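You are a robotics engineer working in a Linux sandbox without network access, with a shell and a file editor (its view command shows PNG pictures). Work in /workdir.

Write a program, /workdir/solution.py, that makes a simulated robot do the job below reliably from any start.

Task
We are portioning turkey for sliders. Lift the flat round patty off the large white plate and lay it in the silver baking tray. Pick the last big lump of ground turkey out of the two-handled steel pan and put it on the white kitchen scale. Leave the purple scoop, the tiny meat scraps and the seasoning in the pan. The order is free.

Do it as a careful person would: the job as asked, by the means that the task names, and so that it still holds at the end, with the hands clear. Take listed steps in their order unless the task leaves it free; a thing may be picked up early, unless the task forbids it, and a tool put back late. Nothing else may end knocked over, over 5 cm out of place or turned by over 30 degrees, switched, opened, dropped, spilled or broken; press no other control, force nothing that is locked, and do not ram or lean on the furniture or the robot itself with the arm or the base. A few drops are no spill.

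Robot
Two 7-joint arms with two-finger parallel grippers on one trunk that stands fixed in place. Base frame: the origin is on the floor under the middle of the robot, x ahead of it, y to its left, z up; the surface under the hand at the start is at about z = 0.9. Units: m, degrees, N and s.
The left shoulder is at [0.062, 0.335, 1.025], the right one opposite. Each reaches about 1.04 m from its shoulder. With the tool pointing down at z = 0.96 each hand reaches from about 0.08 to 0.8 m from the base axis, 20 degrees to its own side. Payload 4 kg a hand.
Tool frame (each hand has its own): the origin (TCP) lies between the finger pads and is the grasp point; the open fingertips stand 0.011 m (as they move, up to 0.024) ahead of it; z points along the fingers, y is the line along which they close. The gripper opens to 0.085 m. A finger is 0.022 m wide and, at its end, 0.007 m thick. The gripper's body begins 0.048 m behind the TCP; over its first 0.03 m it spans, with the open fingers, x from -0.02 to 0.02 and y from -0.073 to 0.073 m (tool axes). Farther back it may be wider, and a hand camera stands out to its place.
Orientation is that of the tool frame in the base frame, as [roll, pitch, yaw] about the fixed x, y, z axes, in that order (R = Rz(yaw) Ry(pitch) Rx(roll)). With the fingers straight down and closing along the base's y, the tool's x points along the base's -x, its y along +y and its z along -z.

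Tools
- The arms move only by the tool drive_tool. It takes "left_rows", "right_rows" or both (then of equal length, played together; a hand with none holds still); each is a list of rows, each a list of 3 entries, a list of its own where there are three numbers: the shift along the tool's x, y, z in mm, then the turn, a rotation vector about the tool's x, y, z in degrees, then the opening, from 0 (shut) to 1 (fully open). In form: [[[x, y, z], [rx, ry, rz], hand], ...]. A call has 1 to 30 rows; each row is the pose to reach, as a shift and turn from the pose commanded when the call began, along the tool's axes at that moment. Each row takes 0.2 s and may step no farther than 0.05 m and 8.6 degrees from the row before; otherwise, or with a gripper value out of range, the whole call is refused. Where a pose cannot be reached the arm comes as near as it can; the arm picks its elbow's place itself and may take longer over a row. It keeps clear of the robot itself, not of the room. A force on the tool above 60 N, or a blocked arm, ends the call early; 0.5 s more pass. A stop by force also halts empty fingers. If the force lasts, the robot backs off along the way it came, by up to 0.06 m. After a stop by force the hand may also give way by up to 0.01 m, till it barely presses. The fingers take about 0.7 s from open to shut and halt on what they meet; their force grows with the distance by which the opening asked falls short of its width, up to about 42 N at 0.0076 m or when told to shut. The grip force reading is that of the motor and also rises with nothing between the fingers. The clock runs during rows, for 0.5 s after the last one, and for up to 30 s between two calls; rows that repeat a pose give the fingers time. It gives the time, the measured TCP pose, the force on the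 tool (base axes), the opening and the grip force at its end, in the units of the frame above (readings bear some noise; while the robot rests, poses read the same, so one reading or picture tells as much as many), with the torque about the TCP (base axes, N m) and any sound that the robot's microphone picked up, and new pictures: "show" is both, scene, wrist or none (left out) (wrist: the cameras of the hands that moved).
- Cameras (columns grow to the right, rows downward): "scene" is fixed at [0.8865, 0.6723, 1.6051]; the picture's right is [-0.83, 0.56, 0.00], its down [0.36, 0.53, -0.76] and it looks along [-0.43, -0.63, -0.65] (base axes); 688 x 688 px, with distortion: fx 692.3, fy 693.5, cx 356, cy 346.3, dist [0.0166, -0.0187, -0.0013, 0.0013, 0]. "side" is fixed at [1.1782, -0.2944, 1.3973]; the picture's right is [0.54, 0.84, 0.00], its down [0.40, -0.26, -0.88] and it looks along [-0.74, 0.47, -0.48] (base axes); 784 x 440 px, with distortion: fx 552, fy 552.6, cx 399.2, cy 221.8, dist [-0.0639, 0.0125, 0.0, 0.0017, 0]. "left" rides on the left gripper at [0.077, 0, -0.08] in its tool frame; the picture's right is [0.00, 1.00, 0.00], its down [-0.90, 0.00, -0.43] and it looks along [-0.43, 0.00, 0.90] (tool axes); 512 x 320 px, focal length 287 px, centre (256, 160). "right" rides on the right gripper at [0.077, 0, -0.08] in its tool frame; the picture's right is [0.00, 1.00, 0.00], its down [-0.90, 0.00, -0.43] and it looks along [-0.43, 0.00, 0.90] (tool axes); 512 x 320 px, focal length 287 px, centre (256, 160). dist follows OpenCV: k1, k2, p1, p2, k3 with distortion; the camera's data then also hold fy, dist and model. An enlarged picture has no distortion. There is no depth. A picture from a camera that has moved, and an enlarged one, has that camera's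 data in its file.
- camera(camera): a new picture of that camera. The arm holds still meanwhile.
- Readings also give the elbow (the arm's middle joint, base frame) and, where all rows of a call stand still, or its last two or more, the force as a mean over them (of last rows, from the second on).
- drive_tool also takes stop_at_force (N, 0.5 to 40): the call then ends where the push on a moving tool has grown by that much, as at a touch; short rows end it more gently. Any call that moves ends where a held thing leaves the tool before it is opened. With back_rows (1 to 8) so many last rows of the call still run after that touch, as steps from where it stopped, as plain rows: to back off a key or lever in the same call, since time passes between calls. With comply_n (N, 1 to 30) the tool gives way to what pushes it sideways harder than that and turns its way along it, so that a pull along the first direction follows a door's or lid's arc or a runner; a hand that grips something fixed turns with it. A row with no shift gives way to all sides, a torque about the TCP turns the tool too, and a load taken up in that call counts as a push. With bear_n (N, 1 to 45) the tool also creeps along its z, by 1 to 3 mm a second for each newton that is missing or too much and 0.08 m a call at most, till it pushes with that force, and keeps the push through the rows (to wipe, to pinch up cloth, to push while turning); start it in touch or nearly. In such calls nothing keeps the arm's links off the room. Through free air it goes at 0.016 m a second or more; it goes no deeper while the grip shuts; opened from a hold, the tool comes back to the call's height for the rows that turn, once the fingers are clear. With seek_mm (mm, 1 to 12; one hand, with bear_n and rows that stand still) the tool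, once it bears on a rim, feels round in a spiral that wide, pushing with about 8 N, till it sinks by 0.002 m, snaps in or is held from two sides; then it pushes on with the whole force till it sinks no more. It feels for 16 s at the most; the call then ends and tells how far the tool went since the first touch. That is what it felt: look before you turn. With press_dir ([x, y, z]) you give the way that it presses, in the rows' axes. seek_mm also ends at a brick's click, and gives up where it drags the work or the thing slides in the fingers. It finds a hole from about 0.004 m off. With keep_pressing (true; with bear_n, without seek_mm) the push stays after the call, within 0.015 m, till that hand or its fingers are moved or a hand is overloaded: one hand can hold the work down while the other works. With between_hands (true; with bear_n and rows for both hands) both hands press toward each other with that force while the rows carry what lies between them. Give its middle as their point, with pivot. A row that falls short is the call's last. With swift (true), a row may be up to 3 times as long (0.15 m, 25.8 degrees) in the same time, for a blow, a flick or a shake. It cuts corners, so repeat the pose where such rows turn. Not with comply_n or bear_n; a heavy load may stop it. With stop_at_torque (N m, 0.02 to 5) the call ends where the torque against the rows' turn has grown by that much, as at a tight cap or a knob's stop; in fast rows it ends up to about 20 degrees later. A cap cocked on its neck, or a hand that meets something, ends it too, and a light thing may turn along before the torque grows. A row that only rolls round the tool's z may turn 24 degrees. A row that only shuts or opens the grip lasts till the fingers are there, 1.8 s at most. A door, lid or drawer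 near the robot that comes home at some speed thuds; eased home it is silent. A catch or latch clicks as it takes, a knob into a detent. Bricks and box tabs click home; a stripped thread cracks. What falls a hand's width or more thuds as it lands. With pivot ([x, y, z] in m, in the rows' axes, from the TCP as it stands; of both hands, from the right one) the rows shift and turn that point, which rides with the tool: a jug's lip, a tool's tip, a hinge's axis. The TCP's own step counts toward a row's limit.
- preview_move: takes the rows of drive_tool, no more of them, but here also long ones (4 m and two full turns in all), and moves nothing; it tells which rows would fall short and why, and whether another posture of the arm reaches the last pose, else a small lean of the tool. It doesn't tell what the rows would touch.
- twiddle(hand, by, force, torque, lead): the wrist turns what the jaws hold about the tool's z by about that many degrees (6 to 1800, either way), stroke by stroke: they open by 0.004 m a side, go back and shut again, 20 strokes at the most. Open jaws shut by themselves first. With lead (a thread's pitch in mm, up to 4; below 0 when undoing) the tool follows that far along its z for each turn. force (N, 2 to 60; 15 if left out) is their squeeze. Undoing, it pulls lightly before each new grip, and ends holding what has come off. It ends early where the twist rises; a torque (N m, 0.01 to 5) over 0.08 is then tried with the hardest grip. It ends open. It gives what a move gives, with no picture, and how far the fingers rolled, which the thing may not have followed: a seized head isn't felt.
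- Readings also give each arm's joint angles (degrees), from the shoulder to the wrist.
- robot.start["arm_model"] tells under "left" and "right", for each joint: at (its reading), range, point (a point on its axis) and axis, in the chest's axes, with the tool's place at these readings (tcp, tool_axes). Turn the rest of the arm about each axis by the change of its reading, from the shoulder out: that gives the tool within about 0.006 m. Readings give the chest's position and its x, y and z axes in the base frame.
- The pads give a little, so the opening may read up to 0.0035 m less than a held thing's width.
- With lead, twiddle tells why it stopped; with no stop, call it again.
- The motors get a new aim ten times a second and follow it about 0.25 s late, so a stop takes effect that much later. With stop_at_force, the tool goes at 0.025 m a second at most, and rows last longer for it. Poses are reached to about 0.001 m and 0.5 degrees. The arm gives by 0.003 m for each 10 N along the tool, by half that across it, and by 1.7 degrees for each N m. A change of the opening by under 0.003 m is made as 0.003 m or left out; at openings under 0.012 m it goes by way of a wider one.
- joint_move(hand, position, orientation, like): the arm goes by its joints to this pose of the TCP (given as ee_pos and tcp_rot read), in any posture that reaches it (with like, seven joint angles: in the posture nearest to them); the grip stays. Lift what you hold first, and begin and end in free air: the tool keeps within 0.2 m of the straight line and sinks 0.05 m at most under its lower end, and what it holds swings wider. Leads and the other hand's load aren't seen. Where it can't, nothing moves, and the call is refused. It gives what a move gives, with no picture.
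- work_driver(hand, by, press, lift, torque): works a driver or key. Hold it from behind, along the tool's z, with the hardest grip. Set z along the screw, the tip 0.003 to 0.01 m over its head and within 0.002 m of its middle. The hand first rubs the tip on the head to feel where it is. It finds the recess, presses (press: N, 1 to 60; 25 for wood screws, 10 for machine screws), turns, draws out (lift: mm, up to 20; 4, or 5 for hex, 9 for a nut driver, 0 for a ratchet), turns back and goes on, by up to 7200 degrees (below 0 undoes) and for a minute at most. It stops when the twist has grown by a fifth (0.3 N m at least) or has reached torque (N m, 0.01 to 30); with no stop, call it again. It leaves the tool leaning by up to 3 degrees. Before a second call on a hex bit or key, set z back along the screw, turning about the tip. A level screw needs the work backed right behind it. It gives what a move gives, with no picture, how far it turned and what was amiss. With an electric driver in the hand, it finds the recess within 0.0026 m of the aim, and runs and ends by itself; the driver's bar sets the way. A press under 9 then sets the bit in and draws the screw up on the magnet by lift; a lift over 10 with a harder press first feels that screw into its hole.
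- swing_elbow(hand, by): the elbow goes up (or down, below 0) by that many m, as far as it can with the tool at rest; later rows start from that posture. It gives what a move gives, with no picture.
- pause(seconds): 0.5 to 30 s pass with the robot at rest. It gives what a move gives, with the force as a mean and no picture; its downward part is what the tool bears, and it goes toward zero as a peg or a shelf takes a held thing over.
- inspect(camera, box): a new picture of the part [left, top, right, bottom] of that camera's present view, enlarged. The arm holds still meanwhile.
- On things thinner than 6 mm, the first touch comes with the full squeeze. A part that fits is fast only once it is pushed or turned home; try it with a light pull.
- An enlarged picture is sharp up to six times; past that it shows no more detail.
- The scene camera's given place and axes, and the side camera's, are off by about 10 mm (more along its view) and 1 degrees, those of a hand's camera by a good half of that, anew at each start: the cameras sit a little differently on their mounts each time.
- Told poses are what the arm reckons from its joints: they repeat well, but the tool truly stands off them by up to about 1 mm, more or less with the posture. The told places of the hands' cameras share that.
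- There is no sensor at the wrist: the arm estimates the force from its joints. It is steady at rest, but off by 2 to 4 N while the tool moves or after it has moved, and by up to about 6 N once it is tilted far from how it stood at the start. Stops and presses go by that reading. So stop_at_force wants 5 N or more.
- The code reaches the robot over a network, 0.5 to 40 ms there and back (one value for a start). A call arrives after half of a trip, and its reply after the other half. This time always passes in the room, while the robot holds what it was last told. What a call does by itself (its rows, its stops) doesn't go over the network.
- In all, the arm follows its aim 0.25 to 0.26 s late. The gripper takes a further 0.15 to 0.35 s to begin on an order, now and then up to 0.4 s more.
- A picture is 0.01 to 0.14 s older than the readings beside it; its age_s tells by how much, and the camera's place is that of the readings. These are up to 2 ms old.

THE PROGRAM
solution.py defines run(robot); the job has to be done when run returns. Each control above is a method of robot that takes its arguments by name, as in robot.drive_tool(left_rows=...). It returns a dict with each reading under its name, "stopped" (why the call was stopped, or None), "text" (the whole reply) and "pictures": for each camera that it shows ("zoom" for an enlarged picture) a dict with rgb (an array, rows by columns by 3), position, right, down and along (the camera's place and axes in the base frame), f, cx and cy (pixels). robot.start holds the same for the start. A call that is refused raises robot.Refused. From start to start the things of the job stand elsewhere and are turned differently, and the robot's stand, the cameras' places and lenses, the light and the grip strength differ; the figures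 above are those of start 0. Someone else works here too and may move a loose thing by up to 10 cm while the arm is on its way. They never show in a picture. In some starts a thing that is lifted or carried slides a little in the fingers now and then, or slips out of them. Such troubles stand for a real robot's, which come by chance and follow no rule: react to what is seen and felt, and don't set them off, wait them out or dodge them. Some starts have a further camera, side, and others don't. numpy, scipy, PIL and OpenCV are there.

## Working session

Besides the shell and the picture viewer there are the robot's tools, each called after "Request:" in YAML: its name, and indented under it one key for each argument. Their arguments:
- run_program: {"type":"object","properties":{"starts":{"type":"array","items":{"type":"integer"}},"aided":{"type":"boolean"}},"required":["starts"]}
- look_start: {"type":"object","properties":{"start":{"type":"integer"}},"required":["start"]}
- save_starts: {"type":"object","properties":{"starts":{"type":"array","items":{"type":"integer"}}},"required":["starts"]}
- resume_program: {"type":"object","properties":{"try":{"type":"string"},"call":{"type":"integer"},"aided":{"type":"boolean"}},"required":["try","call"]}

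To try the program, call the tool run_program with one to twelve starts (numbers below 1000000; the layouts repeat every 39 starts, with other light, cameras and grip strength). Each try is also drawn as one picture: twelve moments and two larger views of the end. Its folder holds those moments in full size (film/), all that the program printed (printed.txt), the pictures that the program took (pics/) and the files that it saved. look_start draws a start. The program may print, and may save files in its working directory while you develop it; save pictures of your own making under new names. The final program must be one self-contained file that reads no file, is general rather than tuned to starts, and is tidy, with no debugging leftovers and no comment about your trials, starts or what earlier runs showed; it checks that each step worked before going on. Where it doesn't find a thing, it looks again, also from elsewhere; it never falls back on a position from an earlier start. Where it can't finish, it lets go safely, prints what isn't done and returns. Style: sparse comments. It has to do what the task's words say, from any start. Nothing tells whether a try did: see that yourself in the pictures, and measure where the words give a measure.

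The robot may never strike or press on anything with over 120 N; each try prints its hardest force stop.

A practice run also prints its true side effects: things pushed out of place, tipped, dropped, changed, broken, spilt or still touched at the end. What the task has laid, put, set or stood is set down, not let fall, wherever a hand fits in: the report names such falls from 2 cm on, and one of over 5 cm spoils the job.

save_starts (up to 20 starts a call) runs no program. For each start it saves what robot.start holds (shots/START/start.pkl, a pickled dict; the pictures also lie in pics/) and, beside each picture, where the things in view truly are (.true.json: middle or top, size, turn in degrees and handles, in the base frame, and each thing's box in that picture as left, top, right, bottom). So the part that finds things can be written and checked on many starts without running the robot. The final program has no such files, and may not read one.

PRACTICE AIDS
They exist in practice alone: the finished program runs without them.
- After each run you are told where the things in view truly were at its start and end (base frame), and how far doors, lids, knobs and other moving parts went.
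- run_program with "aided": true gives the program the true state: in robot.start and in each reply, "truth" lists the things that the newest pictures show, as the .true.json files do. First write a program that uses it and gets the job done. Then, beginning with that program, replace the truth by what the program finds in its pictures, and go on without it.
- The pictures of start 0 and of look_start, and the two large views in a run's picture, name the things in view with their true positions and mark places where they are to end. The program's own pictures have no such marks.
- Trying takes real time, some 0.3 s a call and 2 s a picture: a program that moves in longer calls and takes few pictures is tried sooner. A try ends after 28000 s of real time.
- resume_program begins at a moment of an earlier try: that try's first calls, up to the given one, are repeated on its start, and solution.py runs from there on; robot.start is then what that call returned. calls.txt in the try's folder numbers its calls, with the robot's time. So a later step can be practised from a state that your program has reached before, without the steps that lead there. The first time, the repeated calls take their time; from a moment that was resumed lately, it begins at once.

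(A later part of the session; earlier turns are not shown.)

Request:
run_program:
  starts: [23401,23910,24419,24928,25437,25946,26455,26964,27473,27982,28491,29000]

```text
start 23401: the program ran to its end; ended at 168 s after 133 calls; force stops 0; side effects: none; picture: runs/040_start23401/film.png
truly, at the start (base frame, m): turkey patty middle [0.695, -0.152, 0.915]; baking tray middle [0.356, 0.298, 0.909], turned 85.0 degrees; ground turkey lump middle [0.783, 0.147, 0.936]; kitchen scale pan top [0.38, -0.162, 0.918], turned 0.0 degrees; kitchen scale middle [0.38, -0.18, 0.909], turned 0.0 degrees; kitchen scale tare button middle [0.435, -0.266, 0.919], slid to -0.0 (shut 0.0, open 0.002); purple portion scoop middle [0.654, 0.077, 0.984], turned 45.0 degrees; white patty plate middle [0.64, -0.184, 0.912], turned -90.0 degrees; ground turkey scrap middle [0.665, 0.206, 0.935]; ground turkey scrap middle [0.694, 0.213, 0.923]
truly, at the end (base frame, m): turkey patty middle [0.354, 0.232, 0.913]; baking tray middle [0.356, 0.298, 0.909], turned 85.0 degrees; ground turkey lump middle [0.383, -0.158, 0.935]; kitchen scale pan top [0.38, -0.162, 0.918], turned 0.0 degrees
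truly, parts that move: kitchen scale tare button slides from 0 (shut) to 2 (open) mm: -0 at the start, -0 to -0 on the way, -0 at the end; induction plate heat dial turns from 210 (shut) to 0 (open) degrees: 210 at the start, 210 to 210 on the way, 210 at the end
Done: lump to the scale.
Done: patty to the tray.

start 23910: the program ran to its end; ended at 172 s after 135 calls; force stops 0; side effects: none; picture: runs/040_start23910/film.png
truly, at the start (base frame, m): turkey patty middle [0.695, -0.102, 0.915]; baking tray middle [0.4, 0.348, 0.909], turned 95.0 degrees; ground turkey lump middle [0.783, 0.198, 0.936]; kitchen scale pan top [0.38, -0.112, 0.918], turned 0.0 degrees; kitchen scale middle [0.38, -0.13, 0.909], turned 0.0 degrees; kitchen scale tare button middle [0.435, -0.216, 0.919], slid to -0.0 (shut 0.0, open 0.002); purple portion scoop middle [0.654, 0.127, 0.984], turned 45.0 degrees; ground turkey scrap middle [0.665, 0.256, 0.935]; white patty plate middle [0.64, -0.133, 0.912], turned -90.0 degrees; ground turkey scrap middle [0.694, 0.263, 0.923]; steel mixing pan middle [0.751, 0.2, 0.969], turned -90.0 degrees; parsley leaf middle [0.732, 0.288, 0.92], turned -90.0 degrees; parsley leaf middle [0.722, 0.124, 0.92], turned -90.0 degrees
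truly, at the end (base frame, m): turkey patty middle [0.408, 0.289, 0.913]; baking tray middle [0.4, 0.348, 0.909], turned 95.0 degrees; ground turkey lump middle [0.384, -0.107, 0.935]; kitchen scale pan top [0.38, -0.112, 0.918], turned 0.0 degrees
truly, parts that move: kitchen scale tare button slides from 0 (shut) to 2 (open) mm: -0 at the start, -0 to -0 on the way, -0 at the end
Done: lump to the scale.
Done: patty to the tray.

start 24419: the program ran to its end; ended at 176 s after 134 calls; force stops 0; side effects: none; picture: runs/040_start24419/film.png
truly, at the start (base frame, m): turkey patty middle [0.745, -0.102, 0.915]; baking tray middle [0.396, 0.237, 0.909], turned -87.0 degrees; ground turkey lump middle [0.833, 0.197, 0.936]; kitchen scale pan top [0.43, -0.112, 0.918], turned 0.0 degrees; kitchen scale middle [0.43, -0.13, 0.909], turned 0.0 degrees; kitchen scale tare button middle [0.485, -0.216, 0.919], slid to -0.0 (shut 0.0, open 0.002); purple portion scoop middle [0.704, 0.127, 0.984], turned 45.0 degrees; ground turkey scrap middle [0.715, 0.256, 0.935]; ground turkey scrap middle [0.744, 0.263, 0.923]; white patty plate middle [0.69, -0.134, 0.912], turned -90.0 degrees; steel mixing pan middle [0.801, 0.2, 0.969], turned -90.0 degrees
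truly, at the end (base frame, m): turkey patty middle [0.396, 0.171, 0.913]; baking tray middle [0.396, 0.237, 0.909], turned -87.0 degrees; ground turkey lump middle [0.458, -0.11, 0.935]; kitchen scale pan top [0.43, -0.112, 0.918], turned 0.0 degrees
truly, parts that move: kitchen scale tare button slides from 0 (shut) to 2 (open) mm: -0 at the start, -0 to -0 on the way, -0 at the end
Done: lump to the scale.
Done: patty to the tray.

start 24928: the program ran to its end; ended at 175 s after 135 calls; force stops 0; side effects: none; picture: runs/040_start24928/film.png
truly, at the start (base frame, m): turkey patty middle [0.745, -0.202, 0.915]; baking tray middle [0.425, 0.189, 0.909], turned -76.0 degrees; ground turkey lump middle [0.833, 0.097, 0.936]; kitchen scale pan top [0.43, -0.212, 0.918], turned 0.0 degrees; kitchen scale middle [0.43, -0.23, 0.909], turned 0.0 degrees; kitchen scale tare button middle [0.485, -0.316, 0.919], slid to -0.0 (shut 0.0, open 0.002); white patty plate middle [0.69, -0.234, 0.912], turned -90.0 degrees; purple portion scoop middle [0.704, 0.027, 0.984], turned 45.0 degrees; ground turkey scrap middle [0.715, 0.156, 0.935]
truly, at the end (base frame, m): turkey patty middle [0.435, 0.124, 0.913]; baking tray middle [0.425, 0.189, 0.909], turned -76.0 degrees; ground turkey lump middle [0.435, -0.213, 0.935]; kitchen scale pan top [0.43, -0.212, 0.918], turned 0.0 degrees; kitchen scale tare button middle [0.485, -0.316, 0.919], slid to -0.0 (shut 0.0, open 0.002)
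truly, parts that move: kitchen scale tare button slides from 0 (shut) to 2 (open) mm: -0 at the start, -0 to -0 on the way, -0 at the end
Done: lump to the scale.
Done: patty to the tray.

start 25437: the program ran to its end; ended at 165 s after 133 calls; force stops 0; side effects: none; picture: runs/040_start25437/film.png
truly, at the start (base frame, m): turkey patty middle [0.645, -0.152, 0.915]; baking tray middle [0.327, 0.197, 0.909], turned 86.0 degrees; ground turkey lump middle [0.733, 0.147, 0.936]; kitchen scale pan top [0.33, -0.162, 0.918], turned 0.0 degrees; purple portion scoop middle [0.604, 0.077, 0.984], turned 45.0 degrees; ground turkey scrap middle [0.615, 0.206, 0.935]; kitchen scale middle [0.33, -0.18, 0.909], turned 0.0 degrees; ground turkey scrap middle [0.644, 0.213, 0.923]; kitchen scale tare button middle [0.385, -0.266, 0.919], slid to -0.0 (shut 0.0, open 0.002); steel mixing pan middle [0.701, 0.15, 0.969], turned -90.0 degrees; parsley leaf middle [0.682, 0.237, 0.92], turned -90.0 degrees; parsley leaf middle [0.672, 0.074, 0.92], turned -90.0 degrees; bamboo chopping board middle [0.706, 0.171, 0.908], turned -90.0 degrees; white patty plate middle [0.59, -0.184, 0.912], turned -90.0 degrees; parsley leaf middle [0.759, 0.156, 0.92], turned -90.0 degrees
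truly, at the end (base frame, m): turkey patty middle [0.324, 0.125, 0.913]; baking tray middle [0.327, 0.197, 0.909], turned 86.0 degrees; ground turkey lump middle [0.33, -0.167, 0.936]; kitchen scale pan top [0.33, -0.162, 0.918], turned 0.0 degrees; kitchen scale tare button middle [0.385, -0.266, 0.919], slid to -0.0 (shut 0.0, open 0.002)
truly, parts that move: kitchen scale tare button slides from 0 (shut) to 2 (open) mm: -0 at the start, -0 to -0 on the way, -0 at the end
Done: lump to the scale.
Done: patty to the tray.

start 25946: the program ran to its end; ended at 172 s after 134 calls; force stops 0; side effects: none; picture: runs/040_start25946/film.png
truly, at the start (base frame, m): turkey patty middle [0.695, -0.102, 0.915]; baking tray middle [0.376, 0.305, 0.909], turned 83.0 degrees; ground turkey lump middle [0.783, 0.197, 0.936]; kitchen scale pan top [0.38, -0.112, 0.918], turned 0.0 degrees; kitchen scale middle [0.38, -0.13, 0.909], turned 0.0 degrees; kitchen scale tare button middle [0.435, -0.216, 0.919], slid to -0.0 (shut 0.0, open 0.002); white patty plate middle [0.64, -0.134, 0.912], turned -90.0 degrees; purple portion scoop middle [0.654, 0.127, 0.984], turned 45.0 degrees
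truly, at the end (base frame, m): turkey patty middle [0.358, 0.234, 0.913]; baking tray middle [0.376, 0.305, 0.909], turned 83.0 degrees; ground turkey lump middle [0.38, -0.114, 0.935]; kitchen scale pan top [0.38, -0.112, 0.918], turned 0.0 degrees
truly, parts that move: kitchen scale tare button slides from 0 (shut) to 2 (open) mm: -0 at the start, -0 to -0 on the way, -0 at the end
Done: lump to the scale.
Done: patty to the tray.

start 26455: the program ran to its end; ended at 184 s after 135 calls; force stops 0; side effects: none; picture: runs/040_start26455/film.png
truly, at the start (base frame, m): turkey patty middle [0.645, -0.102, 0.915]; baking tray middle [0.339, 0.235, 0.909], turned -95.0 degrees; ground turkey lump middle [0.733, 0.197, 0.936]; kitchen scale pan top [0.33, -0.112, 0.918], turned 0.0 degrees; kitchen scale middle [0.33, -0.13, 0.909], turned 0.0 degrees; kitchen scale tare button middle [0.385, -0.216, 0.919], slid to -0.0 (shut 0.0, open 0.002); purple portion scoop middle [0.604, 0.127, 0.984], turned 45.0 degrees; ground turkey scrap middle [0.615, 0.256, 0.935]; white patty plate middle [0.59, -0.134, 0.912], turned -90.0 degrees; ground turkey scrap middle [0.644, 0.263, 0.923]; steel mixing pan middle [0.701, 0.2, 0.969], turned -90.0 degrees; parsley leaf middle [0.682, 0.287, 0.92], turned -90.0 degrees; parsley leaf middle [0.672, 0.124, 0.92], turned -90.0 degrees; bamboo chopping board middle [0.706, 0.221, 0.908], turned -90.0 degrees
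truly, at the end (base frame, m): turkey patty middle [0.33, 0.168, 0.913]; baking tray middle [0.339, 0.235, 0.909], turned -95.0 degrees; ground turkey lump middle [0.334, -0.111, 0.936]; kitchen scale pan top [0.33, -0.112, 0.918], turned 0.0 degrees; slider bun middle [0.63, 0.725, 0.922]
truly, parts that move: kitchen scale tare button slides from 0 (shut) to 2 (open) mm: -0 at the start, -0 to -0 on the way, -0 at the end
Done: lump to the scale.
Done: patty to the tray.

start 26964: the program ran to its end; ended at 168 s after 134 calls; force stops 0; side effects: none; picture: runs/040_start26964/film.png
truly, at the start (base frame, m): turkey patty middle [0.745, -0.202, 0.915]; baking tray middle [0.441, 0.148, 0.909], turned -93.0 degrees; ground turkey lump middle [0.833, 0.097, 0.936]; kitchen scale pan top [0.43, -0.212, 0.918], turned 0.0 degrees; kitchen scale middle [0.43, -0.23, 0.909], turned 0.0 degrees; kitchen scale tare button middle [0.485, -0.316, 0.919], slid to -0.0 (shut 0.0, open 0.002); purple portion scoop middle [0.704, 0.027, 0.984], turned 45.0 degrees; ground turkey scrap middle [0.715, 0.156, 0.935]; white patty plate middle [0.69, -0.234, 0.912], turned -90.0 degrees
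truly, at the end (base frame, m): turkey patty middle [0.44, 0.081, 0.913]; baking tray middle [0.441, 0.148, 0.909], turned -93.0 degrees; ground turkey lump middle [0.44, -0.214, 0.935]; kitchen scale pan top [0.43, -0.212, 0.918], turned 0.0 degrees; kitchen scale tare button middle [0.485, -0.316, 0.919], slid to -0.0 (shut 0.0, open 0.002)
truly, parts that move: kitchen scale tare button slides from 0 (shut) to 2 (open) mm: -0 at the start, -0 to -0 on the way, -0 at the end
Done: lump to the scale.
Done: patty to the tray.

start 27473: the program ran to its end; ended at 192 s after 155 calls; force stops 0; side effects: none; picture: runs/040_start27473/film.png
truly, at the start (base frame, m): turkey patty middle [0.645, -0.202, 0.915]; baking tray middle [0.312, 0.169, 0.909], turned 99.0 degrees; ground turkey lump middle [0.733, 0.098, 0.936]; kitchen scale pan top [0.33, -0.212, 0.918], turned 0.0 degrees; kitchen scale tare button middle [0.385, -0.316, 0.919], slid to -0.0 (shut 0.0, open 0.002); kitchen scale middle [0.33, -0.23, 0.909], turned 0.0 degrees; white patty plate middle [0.59, -0.233, 0.912], turned -90.0 degrees; purple portion scoop middle [0.604, 0.027, 0.984], turned 45.0 degrees; ground turkey scrap middle [0.615, 0.156, 0.935]; ground turkey scrap middle [0.644, 0.163, 0.923]; steel mixing pan middle [0.701, 0.1, 0.969], turned -90.0 degrees; parsley leaf middle [0.672, 0.024, 0.92], turned -90.0 degrees; parsley leaf middle [0.682, 0.188, 0.92], turned -90.0 degrees; bamboo chopping board middle [0.705, 0.121, 0.908], turned -90.0 degrees
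truly, at the end (base frame, m): turkey patty middle [0.325, 0.103, 0.913]; baking tray middle [0.312, 0.169, 0.909], turned 99.0 degrees; ground turkey lump middle [0.335, -0.217, 0.935]; kitchen scale pan top [0.33, -0.212, 0.918], turned 0.0 degrees; kitchen scale tare button middle [0.385, -0.316, 0.919], slid to -0.0 (shut 0.0, open 0.002); slider bun middle [0.63, 0.625, 0.922]; slider bun middle [0.63, 0.705, 0.922]; side plate middle [0.63, 0.665, 0.91], turned -90.0 degrees
truly, parts that move: kitchen scale tare button slides from 0 (shut) to 2 (open) mm: -0 at the start, -0 to -0 on the way, -0 at the end
Setback: the right hand stopped short (stopped in row 1 (right hand): the held thing left the tool; the commanded pose is now the measured one).
Done: lump to the scale.
Done: patty to the tray.

start 27982: the program ran to its end; ended at 168 s after 134 calls; force stops 0; side effects: none; picture: runs/040_start27982/film.png
truly, at the start (base frame, m): turkey patty middle [0.695, -0.102, 0.915]; baking tray middle [0.339, 0.293, 0.909], turned 91.0 degrees; ground turkey lump middle [0.783, 0.197, 0.936]; kitchen scale pan top [0.38, -0.112, 0.918], turned 0.0 degrees; kitchen scale middle [0.38, -0.13, 0.909], turned 0.0 degrees; kitchen scale tare button middle [0.435, -0.216, 0.919], slid to -0.0 (shut 0.0, open 0.002); purple portion scoop middle [0.654, 0.127, 0.984], turned 45.0 degrees; white patty plate middle [0.64, -0.134, 0.912], turned -90.0 degrees; ground turkey scrap middle [0.665, 0.256, 0.935]
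truly, at the end (base frame, m): turkey patty middle [0.338, 0.227, 0.913]; baking tray middle [0.339, 0.293, 0.909], turned 91.0 degrees; ground turkey lump middle [0.377, -0.113, 0.935]; kitchen scale pan top [0.38, -0.112, 0.918], turned 0.0 degrees
truly, parts that move: kitchen scale tare button slides from 0 (shut) to 2 (open) mm: -0 at the start, -0 to -0 on the way, -0 at the end
Done: lump to the scale.
Done: patty to the tray.

start 28491: the program ran to its end; ended at 173 s after 135 calls; force stops 0; side effects: none; picture: runs/040_start28491/film.png
truly, at the start (base frame, m): turkey patty middle [0.745, -0.152, 0.915]; baking tray middle [0.461, 0.167, 0.909], turned -91.0 degrees; ground turkey lump middle [0.833, 0.148, 0.936]; kitchen scale pan top [0.43, -0.162, 0.918], turned 0.0 degrees; kitchen scale middle [0.43, -0.18, 0.909], turned 0.0 degrees; kitchen scale tare button middle [0.485, -0.266, 0.919], slid to -0.0 (shut 0.0, open 0.002); purple portion scoop middle [0.704, 0.077, 0.984], turned 45.0 degrees; white patty plate middle [0.69, -0.183, 0.912], turned -90.0 degrees; ground turkey scrap middle [0.715, 0.206, 0.935]; ground turkey scrap middle [0.744, 0.213, 0.923]; steel mixing pan middle [0.801, 0.15, 0.969], turned -90.0 degrees; parsley leaf middle [0.782, 0.238, 0.92], turned -90.0 degrees; parsley leaf middle [0.772, 0.074, 0.92], turned -90.0 degrees; bamboo chopping board middle [0.805, 0.171, 0.908], turned -90.0 degrees
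truly, at the end (base frame, m): turkey patty middle [0.451, 0.101, 0.913]; baking tray middle [0.461, 0.167, 0.909], turned -91.0 degrees; ground turkey lump middle [0.439, -0.163, 0.935]; kitchen scale pan top [0.43, -0.162, 0.918], turned 0.0 degrees
truly, parts that move: kitchen scale tare button slides from 0 (shut) to 2 (open) mm: -0 at the start, -0 to -0 on the way, -0 at the end
Done: lump to the scale.
Done: patty to the tray.

start 29000: the program ran to its end; ended at 172 s after 135 calls; force stops 0; side effects: none; picture: runs/040_start29000/film.png
truly, at the start (base frame, m): turkey patty middle [0.645, -0.152, 0.915]; baking tray middle [0.301, 0.254, 0.909], turned 95.0 degrees; ground turkey lump middle [0.733, 0.147, 0.936]; kitchen scale pan top [0.33, -0.162, 0.918], turned 0.0 degrees; kitchen scale middle [0.33, -0.18, 0.909], turned 0.0 degrees; kitchen scale tare button middle [0.385, -0.266, 0.919], slid to -0.0 (shut 0.0, open 0.002); white patty plate middle [0.59, -0.184, 0.912], turned -90.0 degrees; purple portion scoop middle [0.604, 0.077, 0.984], turned 45.0 degrees; ground turkey scrap middle [0.615, 0.206, 0.935]; ground turkey scrap middle [0.644, 0.213, 0.923]
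truly, at the end (base frame, m): turkey patty middle [0.307, 0.188, 0.913]; baking tray middle [0.301, 0.254, 0.909], turned 95.0 degrees; ground turkey lump middle [0.329, -0.168, 0.936]; kitchen scale pan top [0.33, -0.162, 0.918], turned 0.0 degrees; slider bun middle [0.63, 0.675, 0.922]; kitchen scale tare button middle [0.385, -0.266, 0.919], slid to -0.0 (shut 0.0, open 0.002)
truly, parts that move: kitchen scale tare button slides from 0 (shut) to 2 (open) mm: -0 at the start, -0 to -0 on the way, -0 at the end
Done: lump to the scale.
Done: patty to the tray.
```

View /workdir/runs/040_start27473/film.png

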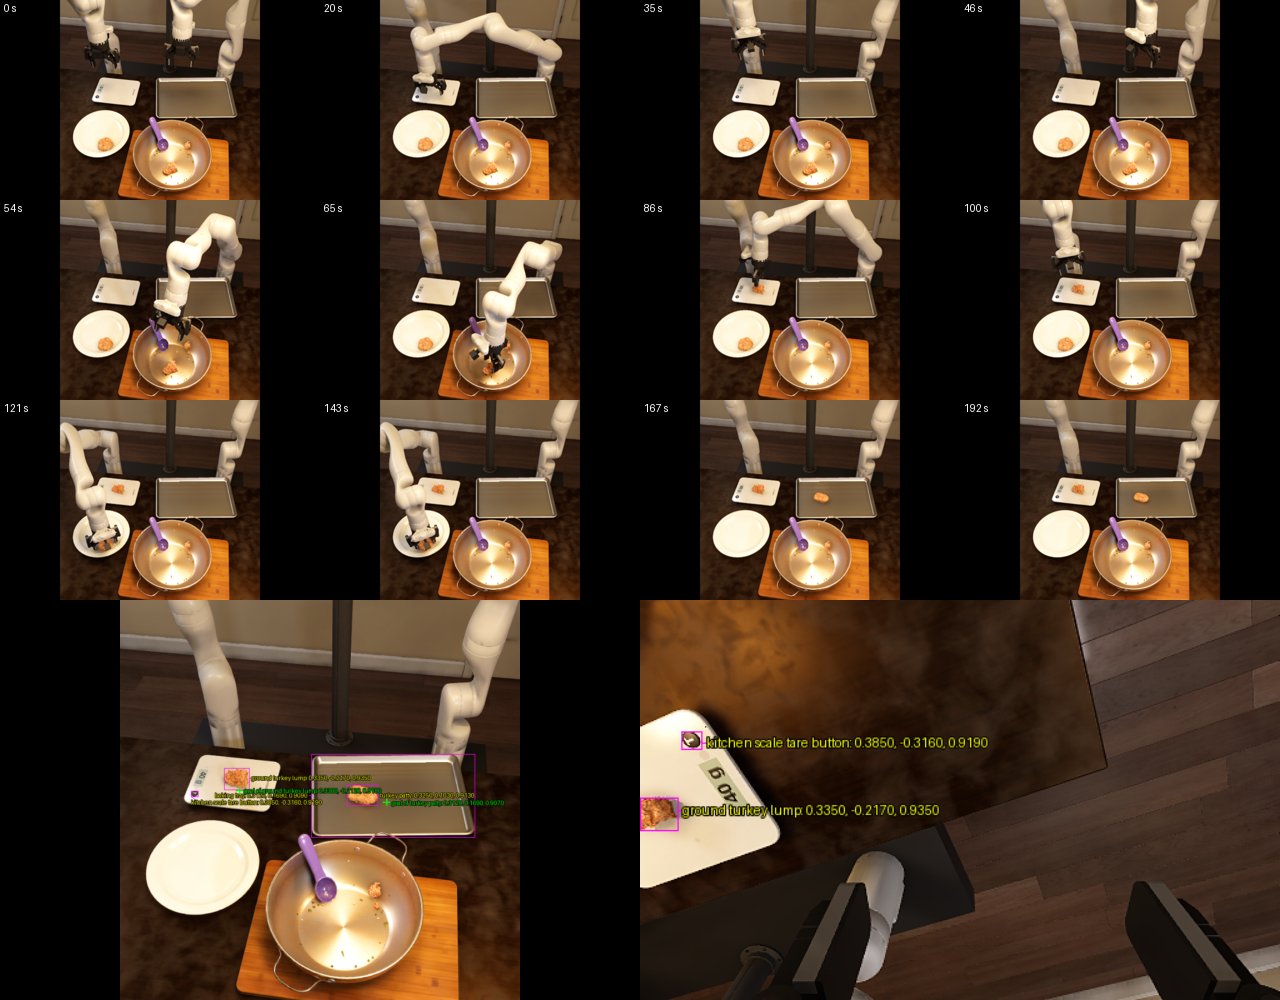

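Request:
run_program:
  starts: [29508,30016,30524,31032,31540,32048,32556,33064,33572,34080,34588,35096]

```text
start 29508: the program ran to its end; ended at 205 s after 165 calls; force stops 0; side effects: none; picture: runs/041_start29508/film.png
truly, at the start (base frame, m): turkey patty middle [0.645, -0.102, 0.915]; baking tray middle [0.304, 0.225, 0.909], turned -93.0 degrees; ground turkey lump middle [0.733, 0.197, 0.936]; kitchen scale pan top [0.33, -0.112, 0.918], turned 0.0 degrees; kitchen scale middle [0.33, -0.13, 0.909], turned 0.0 degrees; kitchen scale tare button middle [0.385, -0.216, 0.919], slid to -0.0 (shut 0.0, open 0.002); purple portion scoop middle [0.604, 0.127, 0.984], turned 45.0 degrees; ground turkey scrap middle [0.615, 0.256, 0.935]; ground turkey scrap middle [0.644, 0.263, 0.923]; white patty plate middle [0.59, -0.134, 0.912], turned -90.0 degrees; onion bit middle [0.654, 0.15, 0.921], turned -90.0 degrees; parsley leaf middle [0.652, 0.128, 0.92], turned -90.0 degrees; steel mixing pan middle [0.701, 0.2, 0.969], turned -90.0 degrees; parsley leaf middle [0.662, 0.131, 0.92], turned -90.0 degrees; parsley leaf middle [0.672, 0.124, 0.92], turned -90.0 degrees; parsley leaf middle [0.682, 0.287, 0.92], turned -90.0 degrees
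truly, at the end (base frame, m): turkey patty middle [0.308, 0.156, 0.913]; baking tray middle [0.304, 0.225, 0.909], turned -93.0 degrees; ground turkey lump middle [0.33, -0.109, 0.933]; kitchen scale pan top [0.33, -0.112, 0.918], turned 0.0 degrees
truly, parts that move: kitchen scale tare button slides from 0 (shut) to 2 (open) mm: -0 at the start, -0 to -0 on the way, -0 at the end
Setback: the left hand stopped short (stopped in row 2 (left hand): the held thing left the tool; the commanded pose is now the measured one).
Done: lump to the scale.
Done: patty to the tray.

start 30016: the program ran to its end; ended at 169 s after 137 calls; force stops 0; side effects: none; picture: runs/041_start30016/film.png
truly, at the start (base frame, m): turkey patty middle [0.745, -0.152, 0.915]; baking tray middle [0.42, 0.209, 0.909], turned -100.0 degrees; ground turkey lump middle [0.833, 0.147, 0.936]; kitchen scale pan top [0.43, -0.162, 0.918], turned 0.0 degrees; kitchen scale middle [0.43, -0.18, 0.909], turned 0.0 degrees; kitchen scale tare button middle [0.485, -0.266, 0.919], slid to -0.0 (shut 0.0, open 0.002); purple portion scoop middle [0.704, 0.077, 0.984], turned 45.0 degrees; ground turkey scrap middle [0.715, 0.206, 0.935]
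truly, at the end (base frame, m): turkey patty middle [0.411, 0.149, 0.913]; baking tray middle [0.42, 0.209, 0.909], turned -100.0 degrees; ground turkey lump middle [0.448, -0.171, 0.935]; kitchen scale pan top [0.43, -0.162, 0.918], turned 0.0 degrees
truly, parts that move: kitchen scale tare button slides from 0 (shut) to 2 (open) mm: -0 at the start, -0 to -0 on the way, -0 at the end
Done: lump to the scale.
Done: patty to the tray.

start 30524: the program ran to its end; ended at 192 s after 158 calls; force stops 0; side effects: none; picture: runs/041_start30524/film.png
truly, at the start (base frame, m): turkey patty middle [0.745, -0.152, 0.915]; baking tray middle [0.436, 0.318, 0.909], turned 90.0 degrees; ground turkey lump middle [0.833, 0.148, 0.936]; kitchen scale pan top [0.43, -0.162, 0.918], turned 0.0 degrees; kitchen scale middle [0.43, -0.18, 0.909], turned 0.0 degrees; kitchen scale tare button middle [0.485, -0.266, 0.919], slid to -0.0 (shut 0.0, open 0.002); white patty plate middle [0.69, -0.183, 0.912], turned -90.0 degrees; purple portion scoop middle [0.704, 0.077, 0.984], turned 45.0 degrees
truly, at the end (base frame, m): turkey patty middle [0.43, 0.248, 0.913]; baking tray middle [0.436, 0.318, 0.909], turned 90.0 degrees; ground turkey lump middle [0.442, -0.163, 0.935]; kitchen scale pan top [0.43, -0.162, 0.918], turned 0.0 degrees
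truly, parts that move: kitchen scale tare button slides from 0 (shut) to 2 (open) mm: -0 at the start, -0 to -0 on the way, -0 at the end
Setback: the right hand stopped short (stopped in row 1 (right hand): the held thing left the tool; the commanded pose is now the measured one).
Done: lump to the scale.
Done: patty to the tray.

start 31032: the program ran to its end; ended at 164 s after 132 calls; force stops 0; side effects: none; picture: runs/041_start31032/film.png
truly, at the start (base frame, m): turkey patty middle [0.645, -0.152, 0.915]; baking tray middle [0.357, 0.244, 0.909], turned -90.0 degrees; ground turkey lump middle [0.733, 0.147, 0.936]; kitchen scale pan top [0.33, -0.162, 0.918], turned 0.0 degrees; kitchen scale tare button middle [0.385, -0.266, 0.919], slid to -0.0 (shut 0.0, open 0.002); kitchen scale middle [0.33, -0.18, 0.909], turned 0.0 degrees; white patty plate middle [0.59, -0.184, 0.912], turned -90.0 degrees; purple portion scoop middle [0.604, 0.077, 0.984], turned 45.0 degrees; ground turkey scrap middle [0.615, 0.206, 0.935]; parsley leaf middle [0.672, 0.074, 0.92], turned -90.0 degrees; ground turkey scrap middle [0.644, 0.213, 0.923]; patty press middle [0.735, -0.405, 0.937], turned -90.0 degrees; steel mixing pan middle [0.701, 0.15, 0.969], turned -90.0 degrees; parsley leaf middle [0.682, 0.237, 0.92], turned -90.0 degrees
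truly, at the end (base frame, m): turkey patty middle [0.355, 0.176, 0.913]; baking tray middle [0.357, 0.244, 0.909], turned -90.0 degrees; ground turkey lump middle [0.332, -0.166, 0.935]; kitchen scale pan top [0.33, -0.162, 0.918], turned 0.0 degrees; slider bun middle [0.63, 0.675, 0.922]; kitchen scale tare button middle [0.385, -0.266, 0.919], slid to -0.0 (shut 0.0, open 0.002)
truly, parts that move: kitchen scale tare button slides from 0 (shut) to 2 (open) mm: -0 at the start, -0 to -0 on the way, -0 at the end
Done: lump to the scale.
Done: patty to the tray.

start 31540: the program ran to its end; ended at 169 s after 135 calls; force stops 0; side effects: none; picture: runs/041_start31540/film.png
truly, at the start (base frame, m): turkey patty middle [0.695, -0.102, 0.915]; baking tray middle [0.35, 0.384, 0.909], turned 95.0 degrees; ground turkey lump middle [0.783, 0.197, 0.936]; kitchen scale pan top [0.38, -0.112, 0.918], turned 0.0 degrees; kitchen scale middle [0.38, -0.13, 0.909], turned 0.0 degrees; kitchen scale tare button middle [0.435, -0.216, 0.919], slid to -0.0 (shut 0.0, open 0.002); white patty plate middle [0.64, -0.134, 0.912], turned -90.0 degrees; purple portion scoop middle [0.654, 0.127, 0.984], turned 45.0 degrees; ground turkey scrap middle [0.665, 0.256, 0.935]
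truly, at the end (base frame, m): turkey patty middle [0.356, 0.319, 0.913]; baking tray middle [0.35, 0.384, 0.909], turned 95.0 degrees; ground turkey lump middle [0.384, -0.111, 0.936]; kitchen scale pan top [0.38, -0.112, 0.918], turned 0.0 degrees
truly, parts that move: kitchen scale tare button slides from 0 (shut) to 2 (open) mm: -0 at the start, -0 to -0 on the way, -0 at the end
Done: lump to the scale.
Done: patty to the tray.

start 32048: the program ran to its end; ended at 166 s after 133 calls; force stops 0; side effects: none; picture: runs/041_start32048/film.png
truly, at the start (base frame, m): turkey patty middle [0.645, -0.152, 0.915]; baking tray middle [0.315, 0.214, 0.909], turned -79.0 degrees; ground turkey lump middle [0.733, 0.147, 0.936]; kitchen scale pan top [0.33, -0.162, 0.918], turned 0.0 degrees; kitchen scale middle [0.33, -0.18, 0.909], turned 0.0 degrees; kitchen scale tare button middle [0.385, -0.266, 0.919], slid to -0.0 (shut 0.0, open 0.002); white patty plate middle [0.59, -0.184, 0.912], turned -90.0 degrees; purple portion scoop middle [0.604, 0.077, 0.984], turned 45.0 degrees; parsley leaf middle [0.672, 0.074, 0.92], turned -90.0 degrees; ground turkey scrap middle [0.615, 0.206, 0.935]; ground turkey scrap middle [0.644, 0.213, 0.923]; steel mixing pan middle [0.701, 0.15, 0.969], turned -90.0 degrees; patty press middle [0.735, -0.405, 0.937], turned -90.0 degrees
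truly, at the end (base frame, m): turkey patty middle [0.32, 0.151, 0.913]; baking tray middle [0.315, 0.214, 0.909], turned -79.0 degrees; ground turkey lump middle [0.324, -0.156, 0.935]; kitchen scale pan top [0.33, -0.162, 0.918], turned 0.0 degrees; kitchen scale tare button middle [0.385, -0.266, 0.919], slid to -0.0 (shut 0.0, open 0.002)
truly, parts that move: kitchen scale tare button slides from 0 (shut) to 2 (open) mm: -0 at the start, -0 to -0 on the way, -0 at the end
Done: lump to the scale.
Done: patty to the tray.

start 32556: the program ran to its end; ended at 165 s after 133 calls; force stops 0; side effects: none; picture: runs/041_start32556/film.png
truly, at the start (base frame, m): turkey patty middle [0.695, -0.102, 0.915]; baking tray middle [0.371, 0.277, 0.909], turned 105.0 degrees; ground turkey lump middle [0.783, 0.197, 0.936]; kitchen scale pan top [0.38, -0.112, 0.918], turned 0.0 degrees; kitchen scale middle [0.38, -0.13, 0.909], turned 0.0 degrees; kitchen scale tare button middle [0.435, -0.216, 0.919], slid to -0.0 (shut 0.0, open 0.002); white patty plate middle [0.64, -0.134, 0.912], turned -90.0 degrees; purple portion scoop middle [0.654, 0.127, 0.984], turned 45.0 degrees; parsley leaf middle [0.722, 0.124, 0.92], turned -90.0 degrees; ground turkey scrap middle [0.665, 0.256, 0.935]; ground turkey scrap middle [0.694, 0.263, 0.923]
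truly, at the end (base frame, m): turkey patty middle [0.386, 0.215, 0.913]; baking tray middle [0.371, 0.277, 0.909], turned 105.0 degrees; ground turkey lump middle [0.383, -0.112, 0.935]; kitchen scale pan top [0.38, -0.112, 0.918], turned 0.0 degrees
truly, parts that move: kitchen scale tare button slides from 0 (shut) to 2 (open) mm: -0 at the start, -0 to -0 on the way, -0 at the end
Done: lump to the scale.
Done: patty to the tray.

start 33064: the program ran to its end; ended at 172 s after 134 calls; force stops 0; side effects: none; picture: runs/041_start33064/film.png
truly, at the start (base frame, m): turkey patty middle [0.695, -0.152, 0.915]; baking tray middle [0.374, 0.228, 0.909], turned -85.0 degrees; ground turkey lump middle [0.783, 0.147, 0.936]; kitchen scale pan top [0.38, -0.162, 0.918], turned 0.0 degrees; kitchen scale middle [0.38, -0.18, 0.909], turned 0.0 degrees; kitchen scale tare button middle [0.435, -0.266, 0.919], slid to -0.0 (shut 0.0, open 0.002); purple portion scoop middle [0.654, 0.077, 0.984], turned 45.0 degrees; ground turkey scrap middle [0.665, 0.206, 0.935]; parsley leaf middle [0.682, 0.181, 0.92], turned -90.0 degrees; ground turkey scrap middle [0.694, 0.213, 0.923]; onion bit middle [0.704, 0.1, 0.921], turned -90.0 degrees; parsley leaf middle [0.702, 0.078, 0.92], turned -90.0 degrees; parsley leaf middle [0.711, 0.081, 0.92], turned -90.0 degrees; steel mixing pan middle [0.751, 0.15, 0.969], turned -90.0 degrees; parsley leaf middle [0.732, 0.237, 0.92], turned -90.0 degrees; parsley leaf middle [0.722, 0.074, 0.92], turned -90.0 degrees
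truly, at the end (base frame, m): turkey patty middle [0.377, 0.164, 0.913]; baking tray middle [0.374, 0.228, 0.909], turned -85.0 degrees; ground turkey lump middle [0.382, -0.16, 0.935]; kitchen scale pan top [0.38, -0.162, 0.918], turned 0.0 degrees
truly, parts that move: kitchen scale tare button slides from 0 (shut) to 2 (open) mm: -0 at the start, -0 to -0 on the way, -0 at the end
Done: lump to the scale.
Done: patty to the tray.

start 33572: the program ran to its end; ended at 169 s after 134 calls; force stops 0; side effects: none; picture: runs/041_start33572/film.png
truly, at the start (base frame, m): turkey patty middle [0.695, -0.152, 0.915]; baking tray middle [0.372, 0.302, 0.909], turned 89.0 degrees; ground turkey lump middle [0.783, 0.148, 0.936]; kitchen scale pan top [0.38, -0.162, 0.918], turned 0.0 degrees; kitchen scale middle [0.38, -0.18, 0.909], turned 0.0 degrees; kitchen scale tare button middle [0.435, -0.266, 0.919], slid to -0.0 (shut 0.0, open 0.002); white patty plate middle [0.64, -0.183, 0.912], turned -90.0 degrees; purple portion scoop middle [0.654, 0.077, 0.984], turned 45.0 degrees; ground turkey scrap middle [0.665, 0.206, 0.935]; ground turkey scrap middle [0.694, 0.213, 0.923]
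truly, at the end (base frame, m): turkey patty middle [0.37, 0.231, 0.913]; baking tray middle [0.372, 0.302, 0.909], turned 89.0 degrees; ground turkey lump middle [0.387, -0.165, 0.935]; kitchen scale pan top [0.38, -0.162, 0.918], turned 0.0 degrees
truly, parts that move: kitchen scale tare button slides from 0 (shut) to 2 (open) mm: -0 at the start, -0 to -0 on the way, -0 at the end
Done: lump to the scale.
Done: patty to the tray.

start 34080: the program ran to its end; ended at 176 s after 136 calls; force stops 0; side effects: none; picture: runs/041_start34080/film.png
truly, at the start (base frame, m): turkey patty middle [0.695, -0.102, 0.915]; baking tray middle [0.365, 0.259, 0.909], turned 97.0 degrees; ground turkey lump middle [0.783, 0.197, 0.936]; kitchen scale pan top [0.38, -0.112, 0.918], turned 0.0 degrees; kitchen scale middle [0.38, -0.13, 0.909], turned 0.0 degrees; kitchen scale tare button middle [0.435, -0.216, 0.919], slid to -0.0 (shut 0.0, open 0.002); white patty plate middle [0.64, -0.134, 0.912], turned -90.0 degrees; purple portion scoop middle [0.654, 0.127, 0.984], turned 45.0 degrees
truly, at the end (base frame, m): turkey patty middle [0.373, 0.193, 0.913]; baking tray middle [0.365, 0.259, 0.909], turned 97.0 degrees; ground turkey lump middle [0.384, -0.116, 0.936]; kitchen scale pan top [0.38, -0.112, 0.918], turned 0.0 degrees
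truly, parts that move: kitchen scale tare button slides from 0 (shut) to 2 (open) mm: -0 at the start, -0 to -0 on the way, -0 at the end; dial turns from 0 (shut) to 355 (open) degrees: 0 at the start, 0 to 0 on the way, 0 at the end
Done: lump to the scale.
Done: patty to the tray.

start 34588: the program ran to its end; ended at 169 s after 134 calls; force stops 0; side effects: none; picture: runs/041_start34588/film.png
truly, at the start (base frame, m): turkey patty middle [0.695, -0.152, 0.915]; baking tray middle [0.392, 0.2, 0.909], turned 85.0 degrees; ground turkey lump middle [0.783, 0.147, 0.936]; kitchen scale pan top [0.38, -0.162, 0.918], turned 0.0 degrees; kitchen scale middle [0.38, -0.18, 0.909], turned 0.0 degrees; kitchen scale tare button middle [0.435, -0.266, 0.919], slid to -0.0 (shut 0.0, open 0.002); white patty plate middle [0.64, -0.184, 0.912], turned -90.0 degrees; purple portion scoop middle [0.654, 0.077, 0.984], turned 45.0 degrees; parsley leaf middle [0.722, 0.074, 0.92], turned -90.0 degrees; ground turkey scrap middle [0.665, 0.206, 0.935]
truly, at the end (base frame, m): turkey patty middle [0.383, 0.139, 0.913]; baking tray middle [0.392, 0.2, 0.909], turned 85.0 degrees; ground turkey lump middle [0.377, -0.167, 0.935]; kitchen scale pan top [0.38, -0.162, 0.918], turned 0.0 degrees
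truly, parts that move: kitchen scale tare button slides from 0 (shut) to 2 (open) mm: -0 at the start, -0 to -0 on the way, -0 at the end
Done: lump to the scale.
Done: patty to the tray.

start 35096: the program ran to its end; ended at 178 s after 135 calls; force stops 0; side effects: none; picture: runs/041_start35096/film.png
truly, at the start (base frame, m): turkey patty middle [0.745, -0.202, 0.915]; baking tray middle [0.424, 0.131, 0.909], turned -96.0 degrees; ground turkey lump middle [0.833, 0.098, 0.936]; kitchen scale pan top [0.43, -0.212, 0.918], turned 0.0 degrees; kitchen scale middle [0.43, -0.23, 0.909], turned 0.0 degrees; kitchen scale tare button middle [0.485, -0.316, 0.919], slid to -0.0 (shut 0.0, open 0.002); purple portion scoop middle [0.704, 0.027, 0.984], turned 45.0 degrees; ground turkey scrap middle [0.715, 0.156, 0.935]
truly, at the end (base frame, m): turkey patty middle [0.421, 0.068, 0.913]; baking tray middle [0.424, 0.131, 0.909], turned -96.0 degrees; ground turkey lump middle [0.433, -0.216, 0.935]; kitchen scale pan top [0.43, -0.212, 0.918], turned 0.0 degrees; kitchen scale tare button middle [0.485, -0.316, 0.919], slid to -0.0 (shut 0.0, open 0.002)
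truly, parts that move: kitchen scale tare button slides from 0 (shut) to 2 (open) mm: -0 at the start, -0 to -0 on the way, -0 at the end
Done: lump to the scale.
Done: patty to the tray.
```

```bash
cd /workdir && ls runs/041_start29508/film | head -20; python - <<'EOF'
import glob
from PIL import Image, ImageDraw
ds=sorted(glob.glob('runs/040_start*')+glob.glob('runs/041_start*'))
W=330
M=Image.new('RGB',(6*W,4*W))
for i,d in enumerate(ds):
    im=Image.open(d+'/film.png').convert('RGB').crop((860,400,1060,600)) if False else None
    fs=sorted(f for f in glob.glob(d+'/film/*') if 'scene' in f) or sorted(glob.glob(d+'/film/*'))
    im=Image.open(fs[-1]).convert('RGB'); im.thumbnail((W,W))
    ImageDraw.Draw(im).text((4,4),d.split('start')[1],fill='yellow')
    M.paste(im,((i%6)*W,(i//6)*W))
M.save('/tmp/ends.png')
EOF
```

```text
00_0s.png
01_20s.png
02_36s.png
03_45s.png
04_53s.png
05_67s.png
06_89s.png
07_108s.png
08_129s.png
09_159s.png
10_180s.png
11_205s.png
```

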